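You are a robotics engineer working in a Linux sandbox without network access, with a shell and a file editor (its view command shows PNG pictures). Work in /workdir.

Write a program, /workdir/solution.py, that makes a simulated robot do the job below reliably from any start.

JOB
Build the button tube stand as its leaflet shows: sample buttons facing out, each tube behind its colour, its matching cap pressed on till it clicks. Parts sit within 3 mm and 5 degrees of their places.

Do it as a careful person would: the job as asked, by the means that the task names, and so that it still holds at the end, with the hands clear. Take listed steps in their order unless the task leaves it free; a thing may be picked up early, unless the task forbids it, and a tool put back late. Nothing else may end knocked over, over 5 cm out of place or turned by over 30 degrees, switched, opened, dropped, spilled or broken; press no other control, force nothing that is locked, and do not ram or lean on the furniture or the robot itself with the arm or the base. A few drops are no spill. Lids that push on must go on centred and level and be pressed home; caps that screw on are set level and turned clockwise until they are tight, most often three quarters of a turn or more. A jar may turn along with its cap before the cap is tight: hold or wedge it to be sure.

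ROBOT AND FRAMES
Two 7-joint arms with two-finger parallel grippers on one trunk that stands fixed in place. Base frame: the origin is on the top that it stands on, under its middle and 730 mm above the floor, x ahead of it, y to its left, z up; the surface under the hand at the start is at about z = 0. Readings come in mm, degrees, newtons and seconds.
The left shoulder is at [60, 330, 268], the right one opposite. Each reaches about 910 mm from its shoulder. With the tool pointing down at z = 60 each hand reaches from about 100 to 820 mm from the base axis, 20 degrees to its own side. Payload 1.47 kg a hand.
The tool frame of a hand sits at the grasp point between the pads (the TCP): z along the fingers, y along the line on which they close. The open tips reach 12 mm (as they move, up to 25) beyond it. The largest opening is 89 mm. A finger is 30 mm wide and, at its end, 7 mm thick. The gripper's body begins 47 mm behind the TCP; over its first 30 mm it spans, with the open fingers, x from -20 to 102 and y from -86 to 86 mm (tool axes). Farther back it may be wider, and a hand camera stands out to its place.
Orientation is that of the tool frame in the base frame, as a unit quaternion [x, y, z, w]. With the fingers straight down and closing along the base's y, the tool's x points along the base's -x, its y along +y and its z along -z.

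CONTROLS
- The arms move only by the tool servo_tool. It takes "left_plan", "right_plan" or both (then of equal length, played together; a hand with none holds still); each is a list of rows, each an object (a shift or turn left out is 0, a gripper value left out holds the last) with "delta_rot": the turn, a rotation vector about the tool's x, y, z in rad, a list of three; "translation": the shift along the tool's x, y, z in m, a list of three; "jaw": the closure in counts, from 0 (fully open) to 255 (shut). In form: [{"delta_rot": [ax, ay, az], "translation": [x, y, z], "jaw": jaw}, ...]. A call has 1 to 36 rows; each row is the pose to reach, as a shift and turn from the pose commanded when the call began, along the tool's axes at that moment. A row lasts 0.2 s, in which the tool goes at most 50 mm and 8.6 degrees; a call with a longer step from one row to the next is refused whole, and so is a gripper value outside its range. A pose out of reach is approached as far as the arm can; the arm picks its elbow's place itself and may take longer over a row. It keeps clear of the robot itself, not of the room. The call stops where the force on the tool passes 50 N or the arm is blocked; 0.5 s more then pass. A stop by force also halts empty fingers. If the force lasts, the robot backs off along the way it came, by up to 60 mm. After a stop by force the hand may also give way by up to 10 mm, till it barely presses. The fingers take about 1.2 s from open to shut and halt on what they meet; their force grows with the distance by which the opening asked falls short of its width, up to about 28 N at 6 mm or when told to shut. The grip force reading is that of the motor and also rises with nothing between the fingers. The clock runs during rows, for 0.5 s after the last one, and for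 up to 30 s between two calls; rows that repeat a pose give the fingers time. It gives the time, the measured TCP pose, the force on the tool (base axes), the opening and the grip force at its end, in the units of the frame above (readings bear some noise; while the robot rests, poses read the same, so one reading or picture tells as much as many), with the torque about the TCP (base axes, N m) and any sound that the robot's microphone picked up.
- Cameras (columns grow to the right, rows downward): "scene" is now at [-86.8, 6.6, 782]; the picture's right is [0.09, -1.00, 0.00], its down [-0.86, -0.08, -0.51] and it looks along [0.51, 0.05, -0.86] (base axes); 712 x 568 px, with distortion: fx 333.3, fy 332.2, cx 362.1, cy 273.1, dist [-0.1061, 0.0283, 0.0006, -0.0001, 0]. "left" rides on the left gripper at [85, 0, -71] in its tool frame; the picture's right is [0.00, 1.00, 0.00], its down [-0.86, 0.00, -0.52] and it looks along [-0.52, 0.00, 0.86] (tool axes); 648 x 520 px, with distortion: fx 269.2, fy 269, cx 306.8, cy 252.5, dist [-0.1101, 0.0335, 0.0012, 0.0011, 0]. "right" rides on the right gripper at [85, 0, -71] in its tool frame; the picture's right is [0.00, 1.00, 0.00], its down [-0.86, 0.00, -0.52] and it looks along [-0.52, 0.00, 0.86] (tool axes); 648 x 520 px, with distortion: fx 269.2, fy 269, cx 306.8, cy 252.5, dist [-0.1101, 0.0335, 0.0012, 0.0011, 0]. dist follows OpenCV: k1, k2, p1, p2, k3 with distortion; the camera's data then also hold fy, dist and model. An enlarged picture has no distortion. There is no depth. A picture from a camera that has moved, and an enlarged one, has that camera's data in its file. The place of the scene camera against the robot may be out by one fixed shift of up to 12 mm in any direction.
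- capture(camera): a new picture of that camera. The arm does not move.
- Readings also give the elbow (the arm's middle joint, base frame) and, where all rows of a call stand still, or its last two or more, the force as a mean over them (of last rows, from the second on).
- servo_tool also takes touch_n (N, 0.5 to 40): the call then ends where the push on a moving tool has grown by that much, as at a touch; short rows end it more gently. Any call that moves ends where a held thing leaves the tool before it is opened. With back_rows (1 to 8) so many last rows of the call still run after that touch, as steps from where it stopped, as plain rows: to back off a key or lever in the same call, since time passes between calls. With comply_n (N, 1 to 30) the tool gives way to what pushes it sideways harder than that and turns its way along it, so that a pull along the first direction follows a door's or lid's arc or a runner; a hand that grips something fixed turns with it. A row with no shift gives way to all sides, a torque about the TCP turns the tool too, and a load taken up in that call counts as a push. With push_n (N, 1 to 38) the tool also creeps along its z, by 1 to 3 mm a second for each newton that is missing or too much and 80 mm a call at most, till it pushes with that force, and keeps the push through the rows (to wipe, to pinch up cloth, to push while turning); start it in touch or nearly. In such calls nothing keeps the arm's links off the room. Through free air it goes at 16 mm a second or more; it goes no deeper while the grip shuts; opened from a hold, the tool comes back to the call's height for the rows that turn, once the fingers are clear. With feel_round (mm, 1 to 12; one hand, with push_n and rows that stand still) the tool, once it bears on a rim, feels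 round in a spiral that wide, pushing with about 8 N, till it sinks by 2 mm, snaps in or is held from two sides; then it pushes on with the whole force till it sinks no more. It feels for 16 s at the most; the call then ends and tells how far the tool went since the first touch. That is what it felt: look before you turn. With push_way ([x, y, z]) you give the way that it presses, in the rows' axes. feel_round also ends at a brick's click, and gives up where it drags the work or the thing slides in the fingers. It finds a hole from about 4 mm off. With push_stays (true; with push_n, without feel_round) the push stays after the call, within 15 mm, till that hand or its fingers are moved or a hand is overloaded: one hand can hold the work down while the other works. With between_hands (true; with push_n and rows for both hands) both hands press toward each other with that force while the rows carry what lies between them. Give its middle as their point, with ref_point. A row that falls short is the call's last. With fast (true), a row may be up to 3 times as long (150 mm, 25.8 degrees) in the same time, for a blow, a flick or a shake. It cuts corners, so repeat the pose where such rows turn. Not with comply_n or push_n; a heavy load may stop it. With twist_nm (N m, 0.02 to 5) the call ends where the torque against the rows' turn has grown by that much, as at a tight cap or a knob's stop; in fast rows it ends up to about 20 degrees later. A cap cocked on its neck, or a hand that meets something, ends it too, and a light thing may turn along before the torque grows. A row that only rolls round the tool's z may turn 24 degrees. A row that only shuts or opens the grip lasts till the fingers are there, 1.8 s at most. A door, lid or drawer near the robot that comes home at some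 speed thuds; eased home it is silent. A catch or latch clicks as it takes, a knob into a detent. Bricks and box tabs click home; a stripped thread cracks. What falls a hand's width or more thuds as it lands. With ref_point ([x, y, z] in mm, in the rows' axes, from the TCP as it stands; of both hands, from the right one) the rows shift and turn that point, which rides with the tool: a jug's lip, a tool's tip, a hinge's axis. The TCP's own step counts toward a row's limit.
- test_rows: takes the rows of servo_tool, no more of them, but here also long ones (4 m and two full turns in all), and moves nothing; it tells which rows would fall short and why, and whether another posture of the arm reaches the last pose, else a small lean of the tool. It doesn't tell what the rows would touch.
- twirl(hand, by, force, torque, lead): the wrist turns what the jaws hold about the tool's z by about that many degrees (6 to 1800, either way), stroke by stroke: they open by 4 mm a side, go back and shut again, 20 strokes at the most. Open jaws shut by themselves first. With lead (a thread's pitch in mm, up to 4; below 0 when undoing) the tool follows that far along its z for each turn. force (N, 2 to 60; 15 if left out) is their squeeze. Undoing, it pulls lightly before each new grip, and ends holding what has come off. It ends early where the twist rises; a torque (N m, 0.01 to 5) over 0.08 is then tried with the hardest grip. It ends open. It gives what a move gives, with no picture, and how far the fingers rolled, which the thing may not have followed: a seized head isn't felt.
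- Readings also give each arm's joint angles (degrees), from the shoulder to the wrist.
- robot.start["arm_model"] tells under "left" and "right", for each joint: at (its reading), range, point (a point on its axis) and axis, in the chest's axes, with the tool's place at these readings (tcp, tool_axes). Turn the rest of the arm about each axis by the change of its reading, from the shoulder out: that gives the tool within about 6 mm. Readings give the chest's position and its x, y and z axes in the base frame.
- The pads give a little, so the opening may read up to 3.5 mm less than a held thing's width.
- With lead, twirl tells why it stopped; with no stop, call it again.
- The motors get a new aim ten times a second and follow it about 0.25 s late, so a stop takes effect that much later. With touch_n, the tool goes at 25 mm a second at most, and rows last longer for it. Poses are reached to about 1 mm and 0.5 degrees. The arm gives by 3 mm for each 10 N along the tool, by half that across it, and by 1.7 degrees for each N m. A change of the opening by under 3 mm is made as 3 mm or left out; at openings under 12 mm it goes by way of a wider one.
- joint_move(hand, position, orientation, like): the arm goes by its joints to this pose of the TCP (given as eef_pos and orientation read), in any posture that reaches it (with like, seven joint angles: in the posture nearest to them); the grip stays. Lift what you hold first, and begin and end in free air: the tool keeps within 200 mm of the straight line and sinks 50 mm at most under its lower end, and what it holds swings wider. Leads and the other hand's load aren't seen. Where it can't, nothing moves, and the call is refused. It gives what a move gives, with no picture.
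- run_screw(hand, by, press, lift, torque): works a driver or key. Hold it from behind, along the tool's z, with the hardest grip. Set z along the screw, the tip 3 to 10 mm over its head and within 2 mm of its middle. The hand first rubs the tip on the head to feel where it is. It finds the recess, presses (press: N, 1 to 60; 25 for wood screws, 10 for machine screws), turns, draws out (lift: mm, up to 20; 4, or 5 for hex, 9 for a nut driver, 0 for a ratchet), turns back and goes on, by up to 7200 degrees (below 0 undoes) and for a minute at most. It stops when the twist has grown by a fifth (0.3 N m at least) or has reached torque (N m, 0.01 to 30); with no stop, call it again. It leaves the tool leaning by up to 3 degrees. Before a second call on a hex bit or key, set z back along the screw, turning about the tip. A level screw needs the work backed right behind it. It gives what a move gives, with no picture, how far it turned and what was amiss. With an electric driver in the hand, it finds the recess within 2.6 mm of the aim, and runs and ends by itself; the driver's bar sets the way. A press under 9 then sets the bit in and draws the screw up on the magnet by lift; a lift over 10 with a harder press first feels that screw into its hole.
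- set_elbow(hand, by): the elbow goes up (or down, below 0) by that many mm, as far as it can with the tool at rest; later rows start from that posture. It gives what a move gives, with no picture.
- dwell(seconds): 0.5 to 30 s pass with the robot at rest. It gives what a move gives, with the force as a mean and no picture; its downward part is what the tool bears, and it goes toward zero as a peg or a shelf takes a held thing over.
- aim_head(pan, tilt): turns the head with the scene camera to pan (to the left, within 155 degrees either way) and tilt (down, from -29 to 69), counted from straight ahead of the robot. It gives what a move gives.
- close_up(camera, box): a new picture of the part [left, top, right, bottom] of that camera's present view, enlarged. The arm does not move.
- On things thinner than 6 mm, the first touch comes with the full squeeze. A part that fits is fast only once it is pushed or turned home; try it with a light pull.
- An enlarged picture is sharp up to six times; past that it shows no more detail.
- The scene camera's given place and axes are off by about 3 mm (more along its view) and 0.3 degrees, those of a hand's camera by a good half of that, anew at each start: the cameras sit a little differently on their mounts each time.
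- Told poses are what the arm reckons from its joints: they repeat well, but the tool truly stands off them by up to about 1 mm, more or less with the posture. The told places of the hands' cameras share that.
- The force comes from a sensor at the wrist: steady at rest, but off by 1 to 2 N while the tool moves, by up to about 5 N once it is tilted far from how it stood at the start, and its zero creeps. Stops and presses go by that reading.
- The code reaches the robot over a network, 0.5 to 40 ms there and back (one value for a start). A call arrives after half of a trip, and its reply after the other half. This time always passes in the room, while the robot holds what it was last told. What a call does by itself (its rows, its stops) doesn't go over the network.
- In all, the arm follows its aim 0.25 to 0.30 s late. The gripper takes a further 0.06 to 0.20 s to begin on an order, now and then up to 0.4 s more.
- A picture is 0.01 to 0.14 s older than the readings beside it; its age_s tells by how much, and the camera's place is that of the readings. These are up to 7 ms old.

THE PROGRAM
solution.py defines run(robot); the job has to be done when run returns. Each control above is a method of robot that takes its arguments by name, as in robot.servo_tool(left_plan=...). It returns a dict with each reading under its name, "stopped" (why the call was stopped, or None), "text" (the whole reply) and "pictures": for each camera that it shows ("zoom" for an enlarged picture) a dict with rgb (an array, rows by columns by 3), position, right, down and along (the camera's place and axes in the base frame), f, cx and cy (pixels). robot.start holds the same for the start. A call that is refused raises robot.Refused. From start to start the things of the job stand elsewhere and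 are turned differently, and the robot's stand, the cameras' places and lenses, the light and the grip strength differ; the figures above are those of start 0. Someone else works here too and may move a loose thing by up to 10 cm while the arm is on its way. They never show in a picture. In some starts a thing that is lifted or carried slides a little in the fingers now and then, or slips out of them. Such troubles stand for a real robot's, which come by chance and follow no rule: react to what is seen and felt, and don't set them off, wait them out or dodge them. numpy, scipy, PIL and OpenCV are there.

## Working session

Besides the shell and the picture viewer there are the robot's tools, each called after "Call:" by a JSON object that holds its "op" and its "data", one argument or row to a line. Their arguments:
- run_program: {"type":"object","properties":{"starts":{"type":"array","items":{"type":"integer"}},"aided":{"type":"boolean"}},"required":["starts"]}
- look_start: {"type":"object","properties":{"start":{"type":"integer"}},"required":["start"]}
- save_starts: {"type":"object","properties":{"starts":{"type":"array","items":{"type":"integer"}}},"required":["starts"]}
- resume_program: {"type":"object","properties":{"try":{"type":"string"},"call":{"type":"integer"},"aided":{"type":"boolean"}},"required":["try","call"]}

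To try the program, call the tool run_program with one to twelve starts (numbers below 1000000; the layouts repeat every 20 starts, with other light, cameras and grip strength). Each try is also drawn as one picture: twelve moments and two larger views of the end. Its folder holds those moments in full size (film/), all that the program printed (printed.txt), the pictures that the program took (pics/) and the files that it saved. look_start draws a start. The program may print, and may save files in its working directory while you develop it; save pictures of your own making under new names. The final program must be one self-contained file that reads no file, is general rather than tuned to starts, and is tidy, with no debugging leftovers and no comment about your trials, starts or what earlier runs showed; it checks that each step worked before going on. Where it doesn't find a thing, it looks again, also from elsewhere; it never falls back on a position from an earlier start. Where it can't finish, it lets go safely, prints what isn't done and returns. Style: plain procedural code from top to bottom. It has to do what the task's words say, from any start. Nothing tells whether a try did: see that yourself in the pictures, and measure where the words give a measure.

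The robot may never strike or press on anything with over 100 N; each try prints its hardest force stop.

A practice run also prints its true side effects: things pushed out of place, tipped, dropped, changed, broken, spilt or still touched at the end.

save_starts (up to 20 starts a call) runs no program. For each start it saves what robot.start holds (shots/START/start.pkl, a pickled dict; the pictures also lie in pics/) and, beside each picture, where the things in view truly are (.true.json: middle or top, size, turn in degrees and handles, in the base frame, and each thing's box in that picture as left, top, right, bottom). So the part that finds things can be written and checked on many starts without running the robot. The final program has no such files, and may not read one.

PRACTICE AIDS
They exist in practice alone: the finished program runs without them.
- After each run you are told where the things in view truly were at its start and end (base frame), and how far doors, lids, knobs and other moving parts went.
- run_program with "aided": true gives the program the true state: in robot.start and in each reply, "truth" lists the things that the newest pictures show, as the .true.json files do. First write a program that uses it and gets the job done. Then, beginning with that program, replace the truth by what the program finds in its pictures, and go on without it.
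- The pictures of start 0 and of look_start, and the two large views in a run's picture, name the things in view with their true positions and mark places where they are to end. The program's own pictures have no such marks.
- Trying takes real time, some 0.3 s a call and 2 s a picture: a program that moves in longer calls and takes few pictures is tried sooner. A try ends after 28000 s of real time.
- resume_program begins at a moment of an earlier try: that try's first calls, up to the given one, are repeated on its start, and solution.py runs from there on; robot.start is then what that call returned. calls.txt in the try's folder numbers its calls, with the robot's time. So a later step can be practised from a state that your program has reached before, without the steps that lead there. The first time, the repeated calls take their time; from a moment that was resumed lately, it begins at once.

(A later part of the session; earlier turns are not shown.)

```bash
cd /workdir && ls && wc -l src/*.py && cat mk.sh && cat src/p0_head.py src/p1_geom.py
```

```text
__pycache__
all_scene.png
dev
mk.sh
pics
runs
shots
solution.py
src
start0
v.png
v1.png
v2.png
   57 src/p0_head.py
  177 src/p1_geom.py
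  204 src/p2_view.py
  117 src/p3_find.py
  134 src/p4_move.py
  140 src/p5_look.py
  215 src/p6_pick.py
  127 src/p7_place.py
   64 src/p8_run.py
 1235 total
#!/bin/bash
cd /workdir
if [ "$1" = final ]; then cat src/p*.py > solution.py; else cat src/p*.py dev/wrap.py "$@" > solution.py; fi
python -m pyflakes solution.py 2>/dev/null || python -m py_compile solution.py
"""Builds the button tube stand as its leaflet shows.

Every part is found by matching a solid model of it to the camera pictures, taken
with a grip that is clear of its neighbours, measured again in the hand beside its
place, set in by touch and checked. Lengths are in mm, angles in degrees; a pose is
a 4 x 4 matrix in the base frame.
"""
from functools import lru_cache
from itertools import product
from types import SimpleNamespace

import cv2
import numpy as np
from scipy.ndimage import gaussian_filter1d
from scipy.optimize import linear_sum_assignment
from scipy.spatial.transform import Rotation

# The kit. A part's x points to the back of the stand, its y to the left, its z up.
COLOURS = ("blue", "purple", "pink", "orange", "black", "white", "teal")  # in the leaflet's order
HUES = {"blue": 218, "purple": 266, "pink": 326, "orange": 32, "teal": 165, "white": 65, "brown": 20}
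MAT = 9.0  # height of the mat
ROW = np.arange(-120.0, 121.0, 40.0)  # y of the wells, the holes and the sample buttons
ROUND, LONG = ("tube", "cap"), ("base", "plate", "strip")
SIZES = {"base": (100, 344, 24), "end": (52, 12, 71), "plate": (52, 344, 10),
         "strip": (6, 280, 44), "tube": (28, 28, 90), "cap": (33, 33, 20)}

# How a part may rest, first as it is laid out: the axis and the angle of its turn, the height of its middle.
STANCES = {"base": [("x", 0, 21)], "end": [("x", 0, 44.5), ("x", 90, 15), ("y", 90, 35)],
           "plate": [("x", 0, 26), ("x", 0, 14), ("y", 90, 35)], "strip": [("x", 0, 31), ("y", 90, 13)],
           "tube": [("x", 0, 54), ("x", 90, 23)], "cap": [("x", 0, 19), ("x", 180, 20), ("x", 90, 25.5)]}
FOUND = {"base": 0.4, "end": 0.4, "plate": 0.4, "strip": 0.35, "tube": 0.3, "cap": 0.35}  # least merit in a search
SEEN = {"base": 0.5, "end": 0.6, "plate": 0.5, "strip": 0.5, "tube": 0.42, "cap": 0.5}  # least support from close by
HOME = {"end": 2.5, "plate": 2.5, "strip": 2.5, "tube": 3, "cap": 4.3}  # felt this near its seat, a part is down

# How each part is handled: the grasp point on it, the headings of the hand over it, its width and
# the opening round it, how deep it goes into its seat, and from where the hand looks at that seat.
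HANDLING = {
    "end": SimpleNamespace(point=(0, 0, 31), headings=(0, 180), width=12, opening=40, depth=13, aside=(-42, 0)),
    "plate": SimpleNamespace(point=(0, 0, 13), headings=(90, 270), width=52, opening=68, depth=19, aside=(70, 0)),
    "strip": SimpleNamespace(point=(-2.15, 0, 25), headings=(90, 270), width=10.3, opening=30, depth=14,
                             aside=(-22, 0)),
    "tube": SimpleNamespace(point=(0, 0, 46), headings=range(0, 360, 15), width=28, opening=42, depth=64,
                            aside=(0, 42)),
    "cap": SimpleNamespace(point=(0, 0, 16.5), headings=range(0, 360, 15), width=33, opening=44, depth=12,
                           aside=(0, 42)),
}

# The robot.
SIDE = {"left": 1, "right": -1}
OTHER = {"left": "right", "right": "left"}
CAMERA_PLACE = np.array([85.0, 0.0, -71.0])  # in the tool frame
CAMERA_AXES = np.array([[0, 1, 0], [-0.8559, 0, -0.5171], [-0.5171, 0, 0.8559]])
WORK_AREA = np.array([[110, -720], [600, 720]])  # two corners
ACROSS = (390, 130, -130, -390)  # where the hands look from to see the whole kit, to the left of its middle
TRAVEL = 155.0  # an empty hand this high passes over the whole kit
HOVER = 35.0  # the last look at a part is from this far behind its grip


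# ---------------------------------------------------------------- geometry

def spin(axis, degrees):
    return Rotation.from_rotvec(np.multiply.outer(degrees, np.eye(3)["xyz".index(axis)]), degrees=True).as_matrix()


def pose_at(position=(0, 0, 0), rotation=np.eye(3)):
    pose = np.eye(4)
    pose[:3, :3], pose[:3, 3] = rotation, position
    return pose


def shifted(pose, shift):
    return pose_at(pose[:3, 3] + shift, pose[:3, :3])


def at_height(pose, height):
    return shifted(pose, (0, 0, height - pose[2, 3]))


def gap(first, second):
    """The distance and the angle between two poses."""
    turn = Rotation.from_matrix(first[:3, :3].T @ second[:3, :3])
    return np.linalg.norm(first[:3, 3] - second[:3, 3]), np.degrees(turn.magnitude())


def level_axes(poses):
    """Upright axes whose y lies under the pose's y."""
    return spin("z", np.degrees(np.arctan2(-poses[..., 0, 1], poses[..., 1, 1])))


def carry_points(pose, points):
    return np.asarray(points, float) @ pose[:3, :3].T + pose[:3, 3]


def unit(vectors):
    return vectors / (np.linalg.norm(vectors, axis=-1, keepdims=True) + 1e-9)


def lean(pose, up=1):
    """The angle by which a pose's z is off the vertical (up=-1: off straight down)."""
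    return np.degrees(np.arccos(np.clip(up * pose[2, 2], -1, 1)))


def oblong(x, y, at=(0, 0)):
    return np.array([[1, 1], [-1, 1], [-1, -1], [1, -1]]) * [x / 2, y / 2] + at


def circle(diameter, corners, at=(0, 0)):
    angles = np.arange(corners) * 2 * np.pi / corners
    return np.c_[np.cos(angles), np.sin(angles)] * diameter / 2 + at


def spread_over(length, step):
    count = max(1, round(length / step))
    return (np.arange(count) + 0.5) * length / count


def prism(outline, low, high, step, frame=np.eye(4), hole=False):
    """A convex solid as its faces (normal, offset) and points on its edges.

    An edge point holds its place, its direction, the normals of its two faces and
    the way out of the solid. A hole has only its upper rim, with one face.
    """
    corners = np.c_[outline, np.zeros(len(outline))]
    runs = np.roll(corners, -1, 0) - corners
    up = np.array([0.0, 0.0, 1.0])
    sides = np.cross(unit(runs), up)
    edges = []
    for corner, run, side, before in zip(corners, runs, sides, np.roll(sides, 1, 0)):
        way = unit(run)
        for along in spread_over(np.linalg.norm(run), step):
            point = corner + along * way
            if hole:
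                edges.append([point + high * up, way, up, 0 * up, -side])
            else:
                edges.append([point + high * up, way, up, side, side + up])
                edges.append([point + low * up, way, -up, side, side - up])
        if not hole:
            edges += [[corner + (low + z) * up, up, before, side, before + side]
                      for z in spread_over(high - low, step)]
    edges = np.array(edges) @ frame[:3, :3].T
    edges[:, 0] += frame[:3, 3]
    normals = np.vstack([sides, up, -up]) @ frame[:3, :3].T
    offsets = np.r_[(sides * corners).sum(1), high, -low] + normals @ frame[:3, 3]
    return edges, None if hole else (normals, offsets)


def joined(pieces):
    return SimpleNamespace(edges=np.vstack([edges for edges, _ in pieces]),
                           solids=[solid for _, solid in pieces if solid])


@lru_cache(None)
def model(kind, fine=True):
    """The solid model of a part about its middle; the coarse one serves for searching."""
    x, y, z = SIZES[kind]
    step = (8 if kind in LONG else 2.5) * (1 if fine else 3)
    corners = 24 if fine else 8 if kind in LONG else 12
    beneath = pose_at(rotation=spin("y", 180))

    def solid(outline, low, high, frame=np.eye(4)):
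        return prism(outline, low, high, step, frame)

    def rim(outline, height, frame=np.eye(4)):
        return prism(outline, 0, height, step, frame, hole=True)

    if kind == "base":
        holes = [circle(29.6, corners, (12, at)) for at in ROW] + [oblong(6.7, 280.9, (-34, 0))]
        holes += [oblong(40.6, 12.6, (12, at)) for at in (-153, 153)]
        return joined([solid(oblong(x, y), -12, 12)] + [rim(hole, 12) for hole in holes])
    if kind == "plate":
        holes = [circle(29.6, corners, (0, at)) for at in ROW]
        holes += [oblong(24.6, 12.6, (0, at)) for at in (-153, 153)]
        rims = [rim(hole, 5, face) for hole in holes for face in (np.eye(4), beneath)]
        return joined([solid(oblong(x, y), -5, 5)] + rims)
    if kind == "end":
        return joined([solid(oblong(x, y), -23, 17), solid(oblong(40, y), -35.5, -23),
                       solid(oblong(24, y), 17, 33.5)])
    if kind == "strip":
        front = pose_at((0, 0, 5), spin("y", -90))
        buttons = [circle(20, corners, (0, at)) for at in ROW]
        return joined([solid(oblong(x, y), -22, 22)]
                      + [solid(button, 3, 7, front) if fine else rim(button, 5, front) for button in buttons])
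    if kind == "tube":
        glass = solid(circle(28, corners), -44, 45)[0], None
        details = [glass, rim(circle(15.6, corners), 43.2), rim(circle(18.2, corners), 44.2)]
        return joined([solid(circle(22.6, corners), -41, 44)] + details * fine)
    details = [solid(circle(21.4, corners), 7, 11), rim(circle(31, corners), 7), rim(circle(29, corners), 9.4, beneath)]
    return joined([solid(circle(33, corners), -9.4, 5.5)] + details * fine)


@lru_cache(None)
def outside(kind):
    """Points all over the outside of a part."""
    x, y, z = (np.linspace(-size / 2, size / 2, int(size / 12) + 2) for size in SIZES[kind])
    ground = circle(SIZES[kind][0], 16) if kind in ROUND else list(product(x, y))
    return np.array([(*place, height) for place in ground for height in z])


def tip_reach(opening):
    return np.interp(opening, [0, 26, 47, 68, 89], [24, 24, 22.8, 18.8, 11.7])


def hand_blocks(opening):
    """Blocks (x, y and z ranges in the tool frame) that hold the hand's side at +y."""
    pad, tip = opening / 2, tip_reach(opening)
    return [((-15, 15), (pad, pad + 7), (tip - 18, tip)),
            ((-15, 15), (pad, pad + 12.5), (tip - 41, tip - 18)),
            ((-18, 18), (pad, pad + 17), (tip - 53, tip - 39)),
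            ((-18, 18), (pad / 2, pad + 36), (-47, tip - 53)),
            ((-22, 22), (0, 86), (-77, -46)),
            ((0, 104), (0, 25), (-77, -46)),
            ((-45, 45), (0, 86), (-260, -77))]


def block_model(blocks, step):
    return joined([prism(oblong(np.ptp(x), np.ptp(y), (np.mean(x), side * np.mean(y))), *z, step)
                   for x, y, z in blocks for side in (1, -1)])


def moved_solids(shape, pose, grow=0.0):
    return [(normals @ pose[:3, :3].T, offsets + grow + normals @ pose[:3, :3].T @ pose[:3, 3])
            for normals, offsets in shape.solids]


def hidden(eye, points, solids):
    """Which points lie in or behind one of the solids, as seen from the eye."""
    result = np.zeros(len(points), bool)
    for normals, offsets in solids:
        speed = (points - eye) @ normals.T
        when = (offsets - normals @ eye) / np.where(speed == 0, 1e-9, speed)
        enter = np.where(speed < 0, when, 0).max(1)
        result |= enter < np.where(speed < 0, 1, np.minimum(when, 1)).min(1)
    return result
```

```bash
cd /workdir && cat src/p2_view.py src/p3_find.py src/p4_move.py
```

```text
# ---------------------------------------------------------------- pictures

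def view_of(picture, tool=None, mount=CAMERA_PLACE, opening=0):
    """A picture with its camera; a hand's camera is placed from the tool's position."""
    u, _, v = np.linalg.svd(np.array([picture[key] for key in ("right", "down", "along")], float))
    view = SimpleNamespace(
        axes=u @ v, eye=np.array(picture["position"], float), tool=None, hand=[], looks={},
        focal=np.array([picture["f"], picture.get("fy", picture["f"])]),
        centre=np.array([picture["cx"], picture["cy"]]), lens=np.array(picture.get("dist", [0.0] * 5), float),
        rgb=cv2.GaussianBlur(np.asarray(picture["rgb"], np.float32), (0, 0), 0.8))
    rows, columns = view.rgb.shape[:2]
    grid = np.dstack(np.meshgrid(np.arange(1.5, columns, 4), np.arange(1.5, rows, 4)))
    view.rays = rays(view, grid.reshape(-1, 2))
    view.grid = grid.shape[:2]
    if tool is not None:
        view.tool = pose_at(tool[:3, 3], view.axes.T @ CAMERA_AXES)
        view.eye = carry_points(view.tool, mount)
        blocks = hand_blocks(opening)[:4] + [((-22, 38), (0, 86), (-77, -46))]
        view.hand = moved_solids(block_model(blocks, 50), view.tool, 1.0)
    view.open = ~covered(view, view.hand)
    view.grey, view.on_mat = mat_colour(view)
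    return view


def mat_colour(view):
    """The grey of the mat as it is lit round each pixel, and how much mat lies round it."""
    small = cv2.resize(view.rgb, view.grid[::-1], interpolation=cv2.INTER_AREA) + 1
    places = on_level(view, view.rays, MAT)[:, :2]
    mat = ((places > WORK_AREA[0]) & (places < WORK_AREA[1])).all(1).reshape(view.grid)
    mat &= cv2.resize(view.open.astype(np.uint8), view.grid[::-1]) > 0
    pale = mat & (np.ptp(small, axis=2) < 0.2 * small.max(2)) & (small.max(2) > 45)
    grey = np.median(small[pale], axis=0) if pale.sum() > 100 else np.full(3, 130.0)
    ratio = small / grey
    mat &= (np.ptp(ratio, axis=2) < 0.08 * ratio.max(2)) & (np.abs(np.log(ratio.mean(2))) < 0.35)
    sums = cv2.GaussianBlur(np.dstack([small * mat[..., None], mat]).astype(np.float32), (0, 0), 9)
    sums = cv2.resize(sums, view.rgb.shape[1::-1])
    return (sums[..., :3] + 0.02 * grey) / (sums[..., 3:] + 0.02), sums[..., 3]


def on_level(view, sights, heights):
    """Where lines of sight come down to those heights."""
    return view.eye + sights * ((heights - view.eye[2]) / np.minimum(sights[:, 2], -0.01))[:, None]


def project(view, points):
    seen = (points - view.eye) @ view.axes.T
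    flat = seen[..., :2] / np.maximum(seen[..., 2:], 1)
    if view.lens.any():
        k1, k2, p1, p2, k3 = view.lens
        square = np.minimum((flat * flat).sum(-1, keepdims=True), 9)
        sideways = 2 * (flat @ [p2, p1])[..., None]
        flat = flat * (1 + square * (k1 + square * (k2 + square * k3)) + sideways) + square * [p2, p1]
    return flat * view.focal + view.centre


def rays(view, pixels):
    lens = np.array([[view.focal[0], 0, view.centre[0]], [0, view.focal[1], view.centre[1]], [0, 0, 1]])
    flat = cv2.undistortPointsIter(pixels[:, None].astype(float), lens, view.lens, None, None, (1, 12, 0))[:, 0]
    return unit(np.c_[flat, np.ones(len(flat))] @ view.axes)


def covered(view, solids):
    """The pixels that show one of the solids."""
    mask = hidden(view.eye, view.eye + 2000 * view.rays, solids).reshape(view.grid)
    return cv2.resize(mask.astype(np.float32), view.rgb.shape[1::-1]) > 0.3


def pixels_of(view, points):
    """Row and column of each point, and whether the picture shows that place."""
    column, row = np.moveaxis(np.rint(project(view, points)), -1, 0)
    rows, columns = view.open.shape
    at = np.clip(row, 0, rows - 1).astype(int), np.clip(column, 0, columns - 1).astype(int)
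    return at, (row == at[0]) & (column == at[1]) & view.open[at]


def ramp(value, zero, one):
    return np.clip((value - zero) / (one - zero), 0, 1)


def likeness(view, colour):
    """How much each pixel looks like that colour (0 to 1), judged against the grey mat."""
    if colour not in view.looks:
        hue, strength, light = cv2.split(cv2.cvtColor((view.rgb / view.grey).astype(np.float32), cv2.COLOR_RGB2HSV))
        off = np.abs((hue - HUES.get(colour, 0) + 180) % 360 - 180)
        if colour == "white":
            ivory = ramp(off, 55, 35) * ramp(strength, 0.025, 0.06) * ramp(light, 0.55, 0.8)
            like = np.maximum(0.8 * ivory, ramp(light, 1.1, 1.4)) * ramp(strength, 0.22, 0.14)
        elif colour == "black":
            like = ramp(light, 0.9, 0.55) * ramp(strength * light, 0.2, 0.12)
        elif colour == "brown":
            like = ramp(off, 22, 12) * ramp(strength, 0.15, 0.28) * ramp(light, 1.7, 1.2)
        elif colour == "orange":
            like = ramp(off, 16, 8) * ramp(strength, 0.3, 0.58) * ramp(light, 0.45, 0.8)
        else:
            like = ramp(off, 30, 18) * ramp(strength, 0.1, 0.28) * ramp(light, 0.15, 0.3)
        view.looks[colour] = like
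    return view.looks[colour]


# ---------------------------------------------------------------- matching models to pictures

def outline_score(shape, poses, view, like, reach):
    """For each pose: is the part's colour just inside its outline, and another just outside?"""
    point, way, first, second, out = np.moveaxis(shape.edges, 1, 0)
    eyes = np.einsum("nji,nj->ni", poses[:, :3, :3], view.eye - poses[:, :3, 3])
    pose, edge = np.nonzero((eyes @ first.T > (first * point).sum(1)) != (eyes @ second.T > (second * point).sum(1)))
    across = unit(np.cross(way[edge], point[edge] - eyes[pose]))
    across *= reach * np.sign(np.einsum("ni,ni->n", across, out[edge]))[:, None]
    turns = poses[pose, :3, :3]
    places = np.einsum("nij,nj->ni", turns, point[edge]) + poses[pose, :3, 3]
    across = np.einsum("nij,nj->ni", turns, across)
    (inner, inner_seen), (outer, outer_seen) = pixels_of(view, places - across), pixels_of(view, places + across)
    inside, outside = view.rgb[inner], view.rgb[outer]
    contrast = ramp(np.abs(inside - outside).sum(1) / (inside + outside + 10).sum(1), 0.02, 0.14)
    seen = inner_seen & outer_seen
    merit = like[inner] * (0.2 + 0.8 * contrast) * (1 - 0.3 * like[outer])
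    return np.array([np.bincount(pose, merit * seen, len(poses)), np.bincount(pose, 0.4 + 0.6 * seen, len(poses))])


def jostled(poses, slack, dice, axes=None):
    """The poses, shifted along and turned about some of the axes (else their level ones) by about slack."""
    axes = level_axes(poses) if axes is None else axes
    noise = dice.normal(size=(len(poses), 6)) * slack * (dice.random((len(poses), 6)) < 0.6)
    shifts, turns = (axes @ noise[:, :3, None])[..., 0], (axes @ noise[:, 3:, None])[..., 0]
    result = poses.copy()
    result[:, :3, 3] += shifts
    result[:, :3, :3] = Rotation.from_rotvec(turns, degrees=True).as_matrix() @ poses[:, :3, :3]
    return result


def scores_of(kind, poses, views, likes, reach=1.5):
    total, count = sum(outline_score(model(kind, False), poses, *both, reach) for both in zip(views, likes))
    return total / count


def best_match(kind, guesses, views, likes, slack, axes=None):
    """Breeds the guessed poses toward the one that fits the pictures best: (pose, score)."""
    dice = np.random.default_rng(0)
    poses = guesses
    for reach, scale in ((4, 1), (4, 1), (3, 1), (3, 0.7), (3, 0.5), (2.5, 0.3), (2, 0.2), (1.5, 0.1), (1.5, 0)):
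        scores = scores_of(kind, poses, views, likes, reach)
        poses = poses[np.argsort(-scores)[:max(8, int(50 * scale))]]
        young = jostled(np.repeat(poses, 400 // len(poses), 0), np.multiply(slack, scale), dice, axes)
        poses = np.concatenate([poses, young])
    return poses[0], scores.max()


def edge_offsets(shape, pose, view, others, reach):
    """Visible edge points, the way across each, how far off the picture's edge lies, its clearness and blur."""
    point, way, first, second, _ = np.moveaxis(shape.edges @ pose[:3, :3].T, 1, 0)
    point = point + pose[:3, 3]
    sight = unit(view.eye - point)
    faces = [(normal * sight).sum(1) > 0 for normal in (first, second)]
    keep = np.where((first * second).sum(1) > 0.8, faces[0] != faces[1], faces[0] | faces[1])
    keep &= ~hidden(view.eye, point, moved_solids(shape, pose, -0.2) + others)
    point, across = point[keep], unit(np.cross(way, sight))[keep]
    pixel = np.linalg.norm(point - view.eye, axis=1) / view.focal[0]
    steps = np.linspace(-1, 1, 31)
    span = np.maximum(reach, 3 * pixel)
    track = project(view, point[:, None] + (span[:, None] * steps)[..., None] * across[:, None]).astype(np.float32)
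    keep = ((track > 1) & (track < np.subtract(view.rgb.shape[1::-1], 2))).all((1, 2))
    if not keep.any():
        return point[keep], across[keep], span[keep], span[keep], span[keep]
    point, across, pixel, span, track = point[keep], across[keep], pixel[keep], span[keep], track[keep]
    colours = cv2.remap(view.rgb, track, None, cv2.INTER_CUBIC)
    slope = np.linalg.norm(gaussian_filter1d(colours, 1.2, axis=1, order=1, mode="nearest"), axis=2)
    slope *= (15 * pixel / span / (colours.mean((1, 2)) + 15))[:, None]
    peaks = (slope[:, 1:-1] > slope[:, :-2]) & (slope[:, 1:-1] >= slope[:, 2:])
    merit = peaks * np.sqrt(slope[:, 1:-1]) * np.exp(-1.5 * steps[1:-1] ** 2)
    best, index = merit.argmax(1) + 1, np.arange(len(point))
    before, top, after = (slope[index, best + k] for k in (-1, 0, 1))
    offset = span * (steps[best] + np.clip((before - after) / np.minimum(before - 2 * top + after, -1e-9), -1, 1) / 30)
    return point, across, offset, peaks.any(1) * ramp(top, 0.015, 0.08), 0.3 + pixel


def edges_in(shape, pose, views, others, reach):
    found = [edge_offsets(shape, pose, view, others + view.hand, reach) for view in views]
    return [np.concatenate(column) for column in zip(*found)]


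def support(shape, pose, views, others, normal=(0, 0, 0)):
    """The share of a model's edges that the pictures bear out; with a normal, of those that place it in that plane."""
    _, across, offset, clear, blur = edges_in(shape, pose, views, others, 1.5)
    weight = 1.1 - (across @ normal) ** 2
    return (weight * clear * np.exp(-(offset / blur / 0.7) ** 2)).sum() / (weight.sum() + 3)


def fit(shape, pose, views, others, slack, axes=np.eye(3), prior=None, reaches=(2.5, 1.8, 1.2, 0.8, 0.8)):
    """Moves a model onto the edges in the pictures, held to the prior by slack."""
    prior = pose if prior is None else prior
    both = np.kron(np.eye(2), axes)
    pull = both @ np.diag((np.maximum(slack, 1e-3) * np.repeat([1, np.pi / 180], 3)) ** -2.0) @ both.T
    for reach in reaches:
        point, across, offset, clear, blur = edges_in(shape, pose, views, others, reach)
        slopes = np.c_[across, np.cross(point - pose[:3, 3], across)]
        back = np.r_[prior[:3, 3] - pose[:3, 3], Rotation.from_matrix(prior[:3, :3] @ pose[:3, :3].T).as_rotvec()]
        change = np.zeros(6)
        for tolerance in (reach, reach / 2, reach / 4, reach / 4):
            trust = slopes.T * clear / blur ** 2 / (1 + ((offset - slopes @ change) / tolerance) ** 2) / 4
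            change = np.linalg.solve(trust @ slopes + pull, trust @ offset + pull @ back)
        pose = pose_at(pose[:3, 3] + change[:3], Rotation.from_rotvec(change[3:]).as_matrix() @ pose[:3, :3])
    return pose


# ---------------------------------------------------------------- finding parts in pictures

def solids_of(parts, but=None, grow=0.0):
    return [solid for part in parts if part is not but and part.pose is not None
            for solid in moved_solids(model(part.kind, False), part.pose, grow)]


def evidence(part, parts, view):
    """The part's colour in a picture, less what other parts explain; doubtful off the mat."""
    alike = [other for other in parts if other.colour == part.colour]
    large = [other for other in parts if other.kind in LONG]
    return (likeness(view, part.colour) * view.open * ~covered(view, solids_of(alike, part, 3))
            * (1 - 0.4 * covered(view, solids_of(large, part, 1))) * (0.4 + 0.6 * ramp(view.on_mat, 0.05, 0.2)))


def guesses_in(view, like, rotation, heights, dice):
    """Poses on the patches of colour in a picture, turned along the patches' borders."""
    patches = cv2.morphologyEx((like > 0.3).astype(np.uint8), cv2.MORPH_OPEN, np.ones((2, 2)))
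    if not patches.any():
        return np.zeros((0, 4, 4))
    places = on_level(view, rays(view, dice.choice(np.argwhere(patches)[:, ::-1], len(heights))), heights)
    borders = np.vstack(cv2.findContours(patches, cv2.RETR_LIST, cv2.CHAIN_APPROX_NONE)[0])[:, 0]
    first = dice.integers(len(borders), size=len(heights))
    second = (first + dice.integers(10, 80, len(heights))) % len(borders)
    chords = on_level(view, rays(view, borders[second]), heights) - on_level(view, rays(view, borders[first]), heights)
    poses = np.tile(np.eye(4), (len(heights), 1, 1))
    poses[:, :3, :3] = spin("z", np.degrees(np.arctan2(chords[:, 0], -chords[:, 1]))) @ rotation
    poses[:, :3, 3] = places
    return poses[((places[:, :2] > WORK_AREA[0]) & (places[:, :2] < WORK_AREA[1])).all(1)]


def flat_slack(part, pose, shift, turn):
    """Slack for a part that only slides and turns on what it rests on."""
    return np.array([shift, shift, 0, 0, 0, 0 if part.kind in ROUND and abs(pose[2, 2]) > 0.95 else turn])


def best_fit(part, parts, views, starts, slack):
    """Fits the part from each of these poses: the one that the pictures bear out best, and its support."""
    shape, others = model(part.kind), solids_of(parts, part)
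    poses = [fit(shape, start, views, others, slack) for start in starts]
    return max(((pose, support(shape, pose, views, others)) for pose in poses), key=lambda entry: entry[1])


def search(part, parts, views, fallen=False):
    """The pose that fits the pictures best, and its merit; a fallen part may also lean or lie on other things."""
    dice = np.random.default_rng(0)
    likes = [evidence(part, parts, view) for view in views]
    count = 3000 if fallen or part.colour in ("brown", "white", "black") else 600
    found = [(None, 0)]
    for (axis, angle, height), raised in product(STANCES[part.kind][:None if fallen else 1], {False, fallen}):
        heights = height + raised * 80 * dice.random(count) ** 2
        guesses = np.concatenate([guesses_in(*both, spin(axis, angle), heights, dice) for both in zip(views, likes)])
        if not len(guesses):
            continue
        tilts = np.array([0, 0, 0, 4, 20, 0] if part.kind in LONG else [0, 0, 0, 20, 20, 0]) * raised
        slack = np.add([4, 35, 4 * raised, 0, 0, 1.5] if part.kind in LONG else [4, 4, 4 * raised, 0, 0, 15], tilts / 2)
        pose, score = best_match(part.kind, jostled(guesses, tilts, dice), views, likes, slack)
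        slack = np.full(6, 3.0) if raised else flat_slack(part, pose, 3, 2)
        starts = [right_way_round(part, pose, views)] if part.kind == "strip" else [pose]
        pose, share = best_fit(part, parts, views, starts, slack)
        found.append((pose, np.sqrt(score * share) * (0.95 if raised else 1)))
    return max(found, key=lambda entry: entry[1])


def track(part, parts, views, shift=2.0):
    """The pose of a part near where it is thought to be, or None if it is not seen there."""
    likes = [likeness(view, part.colour) for view in views]
    turn = 0.4 if part.kind in LONG else 3
    match, score = best_match(part.kind, part.pose[None], views, likes, flat_slack(part, part.pose, shift, turn))
    starts = [match, part.pose]
    if part.kind not in LONG:
        starts += [shifted(part.pose, (x, y, 0)) for x, y in circle(5, 4)]
    pose, share = best_fit(part, parts, views, starts, flat_slack(part, match, 3, 2))
    return pose if score > 0.08 and share > SEEN[part.kind] else None


def samples_on(pose, views):
    """The colour of each sample button of a strip at that pose, and how well each matches."""
    spots = carry_points(pose, [[(-6, at + y, 5 + z) for y, z in circle(12, 8)] for at in ROW])
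    table = np.zeros((len(ROW), len(COLOURS)))
    weight = 0.1
    for view in views:
        at, seen = pixels_of(view, spots)
        facing = ramp(unit(pose[:3, 3] - view.eye) @ pose[:3, 0], 0, 0.4)
        table += facing * np.transpose([(likeness(view, colour)[at] * seen).mean(1) for colour in COLOURS])
        weight += facing * seen.mean()
    places, colours = linear_sum_assignment(-table)
    return [COLOURS[index] for index in colours], table[places, colours] / max(weight, 1)


def right_way_round(strip, pose, views):
    """Turns and slides a pose of the strip so that it has the sample buttons where they are seen.

    A strip that shows no buttons lies on them, and a fall doesn't swap its ends.
    """
    def merit(candidate):
        as_before = strip.pose is not None and candidate[:3, 1] @ strip.pose[:3, 1] > 0
        return (samples_on(candidate, views)[1].sum() + 2 * (candidate[2, 0] > 0.5) + as_before
                + 3 * min(candidate[2, 2], 0) - gap(candidate, pose)[0] / 100)

    turns = [np.eye(3)] + [spin(axis, 180) for axis in "xyz"]
    return max((pose @ pose_at((0, along, 0), turn) for turn in turns for along in range(-20, 21, 2)), key=merit)


def camera_mount(picture, tool, opening):
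    """The place of a hand's camera in the tool frame, from the finger tips in its picture."""
    view = view_of(picture, tool, CAMERA_PLACE, opening)
    view.hand = []
    tips = block_model(hand_blocks(opening)[:1], 1.5)
    point, _, first, second, _ = np.moveaxis(tips.edges, 1, 0)
    facing = [(normal * (CAMERA_PLACE - point)).sum(1) > 0 for normal in (first, second)]
    tips.edges = tips.edges[(facing[0] != facing[1]) & (point[:, 2] > -4)]
    axes = view.tool[:3, :3]
    seen = fit(tips, view.tool, [view], [], [3, 3, 3, 0, 0, 0], axes, reaches=(5, 4, 3, 2, 1.2, 0.8))
    return CAMERA_PLACE - (seen - view.tool)[:3, 3] @ axes + (0.7, 0, -1.3)  # the tips' edges are rounded off


# ---------------------------------------------------------------- moving the hands

def command(job, control, **arguments):
    reply = getattr(job.robot, control)(**arguments)
    if "left_eef_pos" in reply:
        job.now = reply
        job.heard += str(reply.get("heard", ""))
    return reply


def tool_of(job, hand):
    return pose_at(job.now[hand + "_eef_pos"], Rotation.from_quat(job.now[hand + "_orientation"]).as_matrix())


def width_of(job, hand):
    return job.now[hand + "_gripper_width"]


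def jaw_counts(opening):
    return round(np.interp(opening, [0, 26, 46.7, 68.1, 88.8], [255, 180, 120, 60, 0]))


def downward(heading):
    """Fingers down; the camera is on the right at heading 90, ahead at 180 and on the left at 270."""
    return spin("z", heading) @ np.diag([-1.0, 1.0, -1.0])


def heading_of(tool):
    return np.degrees(np.arctan2(-tool[0, 1], tool[1, 1])) % 360


def play(job, hand, rows, goal, **options):
    """Plays rows that end at the goal and keeps track of the commanded pose.

    A small miss is mostly the arm's scatter; a large one means that the commanded pose is elsewhere.
    """
    command(job, "servo_tool", **{hand + "_plan": rows}, **options)
    miss = np.linalg.inv(goal) @ tool_of(job, hand)
    shift, turn = miss[:3, 3], Rotation.from_matrix(miss[:3, :3]).as_rotvec(degrees=True)
    shift = shift * (0.25 + 0.75 * ramp(np.linalg.norm(shift), 0.8, 1.6))
    turn = turn * (0.25 + 0.75 * ramp(np.linalg.norm(turn), 0.4, 0.8))
    job.aims[hand] = goal @ pose_at(shift, Rotation.from_rotvec(turn, degrees=True).as_matrix())


def move(job, hand, goal, step=40, opening=None, **options):
    """Moves in a straight line; True if the hand got there."""
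    way = np.linalg.inv(job.aims[hand]) @ goal
    shift, turn = way[:3, 3], Rotation.from_matrix(way[:3, :3]).as_rotvec()
    count = min(36, int(max(np.linalg.norm(shift) / step, np.degrees(np.linalg.norm(turn)) / 8)) + 1)
    rows = [{"translation": list(shift * share / 1000), "delta_rot": list(turn * share)}
            for share in np.arange(1, count + 1) / count]
    if opening is not None:
        rows[0]["jaw"] = jaw_counts(opening)
        rows += [{**rows[-1]}] * max(0, int(abs(opening - width_of(job, hand)) / 14) - count)
    play(job, hand, rows, goal, **options)
    return gap(goal, tool_of(job, hand))[0] < (3 if job.now["stopped"] else 8)


def settle(job, hand, goal, **options):
    """Moves as exactly as the arm can; True if the hand got there."""
    for _ in range(3):
        if not move(job, hand, goal, **options):
            return False
        distance, angle = gap(goal, tool_of(job, hand))
        if distance < 1 and angle < 0.5:
            break
    return True


def set_jaws(job, hand, opening):
    command(job, "servo_tool", **{hand + "_plan": [{"jaw": jaw_counts(opening)}]})


def easy_posture(hand, tool):
    """Joint angles near those that reach the pose with the elbow up."""
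    side = SIDE[hand]
    x, y, z = tool[:3, 3] - 246.7 * tool[:3, 2] - (60, side * 330, 268.2)
    swivel, out = -side * np.degrees(np.arctan2(y, x)), np.hypot(x, y) - 76
    upper, lower, span = np.hypot(52.5, 293), np.hypot(77.5, 342.5), np.hypot(out, z)
    lift = np.arctan2(out, z) - np.arccos(np.clip((upper ** 2 + span ** 2 - lower ** 2) / (2 * upper * span), -1, 1))
    bend = np.arccos(np.clip((span ** 2 - upper ** 2 - lower ** 2) / (2 * upper * lower), -1, 1))
    shoulder, forearm = np.degrees([lift - np.arctan2(52.5, 293), lift + bend + np.arctan2(77.5, 342.5)])
    roll = (swivel + side * heading_of(tool)) % 360 - 180
    return [float(angle) for angle in (swivel, shoulder, 0, forearm - shoulder, 0, 180 - forearm, roll)]


def swing(job, hand, goal):
    """Goes through free air, by the joints if it can, into an easy posture at the goal; True if it got there."""
    job.parked.discard(hand)
    try:
        command(job, "joint_move", hand=hand, position=list(goal[:3, 3]), like=easy_posture(hand, goal),
                orientation=list(Rotation.from_matrix(goal[:3, :3]).as_quat()))
    except job.robot.Refused:
        return move(job, hand, goal)
    job.aims[hand] = tool_of(job, hand) if job.now["stopped"] else goal
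    return not job.now["stopped"]


def rise(job, hand, height):
    if job.aims[hand][2, 3] < height - 5:
        move(job, hand, at_height(job.aims[hand], height), 25)


def park(job, hand):
    if hand not in job.parked:
        rise(job, hand, TRAVEL + 50)
        swing(job, hand, pose_at((300, SIDE[hand] * 450, 330), downward(180 - SIDE[hand] * 90)))
        job.parked.add(hand)


def travel(job, hand, goal, opening=None):
    """Takes an empty hand over the kit and down to the goal; True if it got there."""
    park(job, OTHER[hand])
    far = hand in job.parked or gap(job.aims[hand], goal)[1] > 100
    height = TRAVEL + 50 * far
    above = at_height(goal, max(goal[2, 3], height))
    rise(job, hand, height)
    if far:
        swing(job, hand, above)
        above = at_height(goal, max(goal[2, 3], TRAVEL))
    arrived = move(job, hand, above, opening=opening)
    return arrived and (goal[2, 3] >= TRAVEL or move(job, hand, goal, touch_n=6))


def strain(hand, pose):
    """How far a place lies beyond the ring that a hand reaches with ease."""
    span = np.hypot(pose[0, 3] - 60, pose[1, 3] - SIDE[hand] * 330)
    return max(215 - span, span - 640)


def hand_for(*poses):
    return min(SIDE, key=lambda hand: max(strain(hand, pose) for pose in poses))
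```

```bash
cd /workdir && cat src/p5_look.py
```

```text
# ---------------------------------------------------------------- looking round

def look(job, hand):
    picture = command(job, "capture", camera=hand)["pictures"][hand]
    return view_of(picture, tool_of(job, hand), job.mounts[hand], width_of(job, hand))


def look_down(job, place, height):
    """A picture from the hand that gets over that place best."""
    tool = pose_at((np.clip(place[0], 270, 500), place[1], height), downward(180))
    hand = hand_for(tool)
    travel(job, hand, tool, 88)
    return look(job, hand)


def overview(job, place, half_sizes):
    """The scene camera's enlarged picture of the room round a place."""
    corners = project(job.scene, place + np.array(list(product((-1, 1), repeat=3))) * half_sizes)
    size = np.array(job.scene.rgb.shape[1::-1])
    box = np.r_[np.clip(corners.min(0), 0, size - 60), np.clip(corners.max(0), 60, size)]
    view = view_of(command(job, "close_up", camera="scene", box=list(box))["pictures"]["zoom"])
    view.eye += job.scene_shift
    return view


def look_over(job, middle, offsets):
    """Pictures from above, at these offsets to the left of a place, and last one from the head."""
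    views = [look_down(job, middle + (0, y, 0), 260) for y in offsets]
    for hand in SIDE:
        park(job, hand)
    return views + [overview(job, middle * (1, 1, 0) + (0, 0, 40), (180, max(offsets) + 100, 50))]


def middle_of(job):
    return job.base.pose[:3, 3] + (100, 0, 0)


def leaflet(job):
    """The room that the leaflet may take up, leaning back behind the kit."""
    foot = pose_at((job.back, middle_of(job)[1], 0), spin("y", 30))
    return joined([prism(oblong(10, 460, (5, 0)), 0, 310, 12, foot)])


def find_base(job):
    """Finds the base with the scene camera, turning the head if need be."""
    for pan in (None, 0, 35, -35):
        if pan is not None:
            command(job, "aim_head", pan=pan, tilt=58)
        job.scene = view_of(command(job, "capture", camera="scene")["pictures"]["scene"])
        pose, merit = search(job.base, [], [job.scene])
        if merit > FOUND["base"]:
            job.base.pose = pose
            return True
    return False


def align_cameras(job, views):
    """Measures the base with the hands' cameras and sets the scene camera's place by it."""
    *from_hands, scene = views
    in_scene = job.base.pose = search(job.base, [], [scene])[0]
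    job.base.pose = None if in_scene is None else track(job.base, [], from_hands, 8)
    if job.base.pose is None:
        return False
    in_scene = pose_at(in_scene[:3, 3], job.base.pose[:3, :3])
    in_scene = fit(model("base"), in_scene, [scene], [], [10, 10, 10, 0, 0, 0])
    job.scene_shift = (job.base.pose - in_scene)[:3, 3]
    scene.eye += job.scene_shift
    return True


def relocate(job, part):
    """Looks for a part round its last place, then all over the table; True if it is found."""
    rounds = [(middle_of(job) + (x, 0, 0), ACROSS) for x in (0, -80)]
    if part.pose is not None:
        rounds.insert(0, (part.pose[:3, 3], (110, -110)))
    for middle, offsets in rounds:
        views = look_over(job, middle, offsets)
        for view in views:
            view.open &= ~covered(view, leaflet(job).solids)
        pose, merit = search(part, job.parts, views, fallen=True)
        if merit > FOUND[part.kind]:
            set_pose(job, part, pose)
            return True
    print("I can't find the", part.name)
    return False


def set_pose(job, part, pose):
    """Notes a part's pose; the parts of the stand move as one."""
    if not part.seated:
        part.pose = pose
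        return
    change = pose @ np.linalg.inv(part.pose)
    for other in job.parts:
        if other.seated:
            other.pose = change @ other.pose


def read_samples(job):
    """Gives each tube and cap the place behind the sample button of its colour."""
    strip = job.strip
    views = [overview(job, strip.pose[:3, 3], (60, 160, 30))]
    for _ in range(2):
        colours, matches = samples_on(strip.pose, views)
        if np.sort(matches)[1] > 0.25:
            for part in job.parts:
                if part.kind in ROUND:
                    part.seat[1, 3] = ROW[colours.index(part.colour)]
            return True
        views += [look_down(job, carry_points(strip.pose, (x, 0, 0)) - (85, 0, 0), 200) for x in (-90, 90)]
        strip.pose = right_way_round(strip, strip.pose, views)
    print("I can't tell the sample buttons apart")
    return False


def survey(job):
    """Finds all parts and works out their seats."""
    for hand in SIDE:
        park(job, hand)
    for _ in range(2):
        views = find_base(job) and look_over(job, middle_of(job), ACROSS)
        if views and align_cameras(job, views):
            break
    else:
        print("I can't find the base")
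        return False
    for part in sorted(job.parts[1:], key=lambda part: part.kind in ("end", "tube")):
        pose, merit = search(part, job.parts, views)
        if merit > FOUND[part.kind]:
            part.pose = pose
        elif not relocate(job, part):
            return False
        part.home = part.pose
    first, second = job.ends
    if (first.pose - second.pose)[:3, 3] @ job.base.pose[:3, 1] < 0:
        first.seat, second.seat = second.seat, first.seat
    job.back = max(part.pose[0, 3] for part in job.parts) + 50
    return read_samples(job)
```

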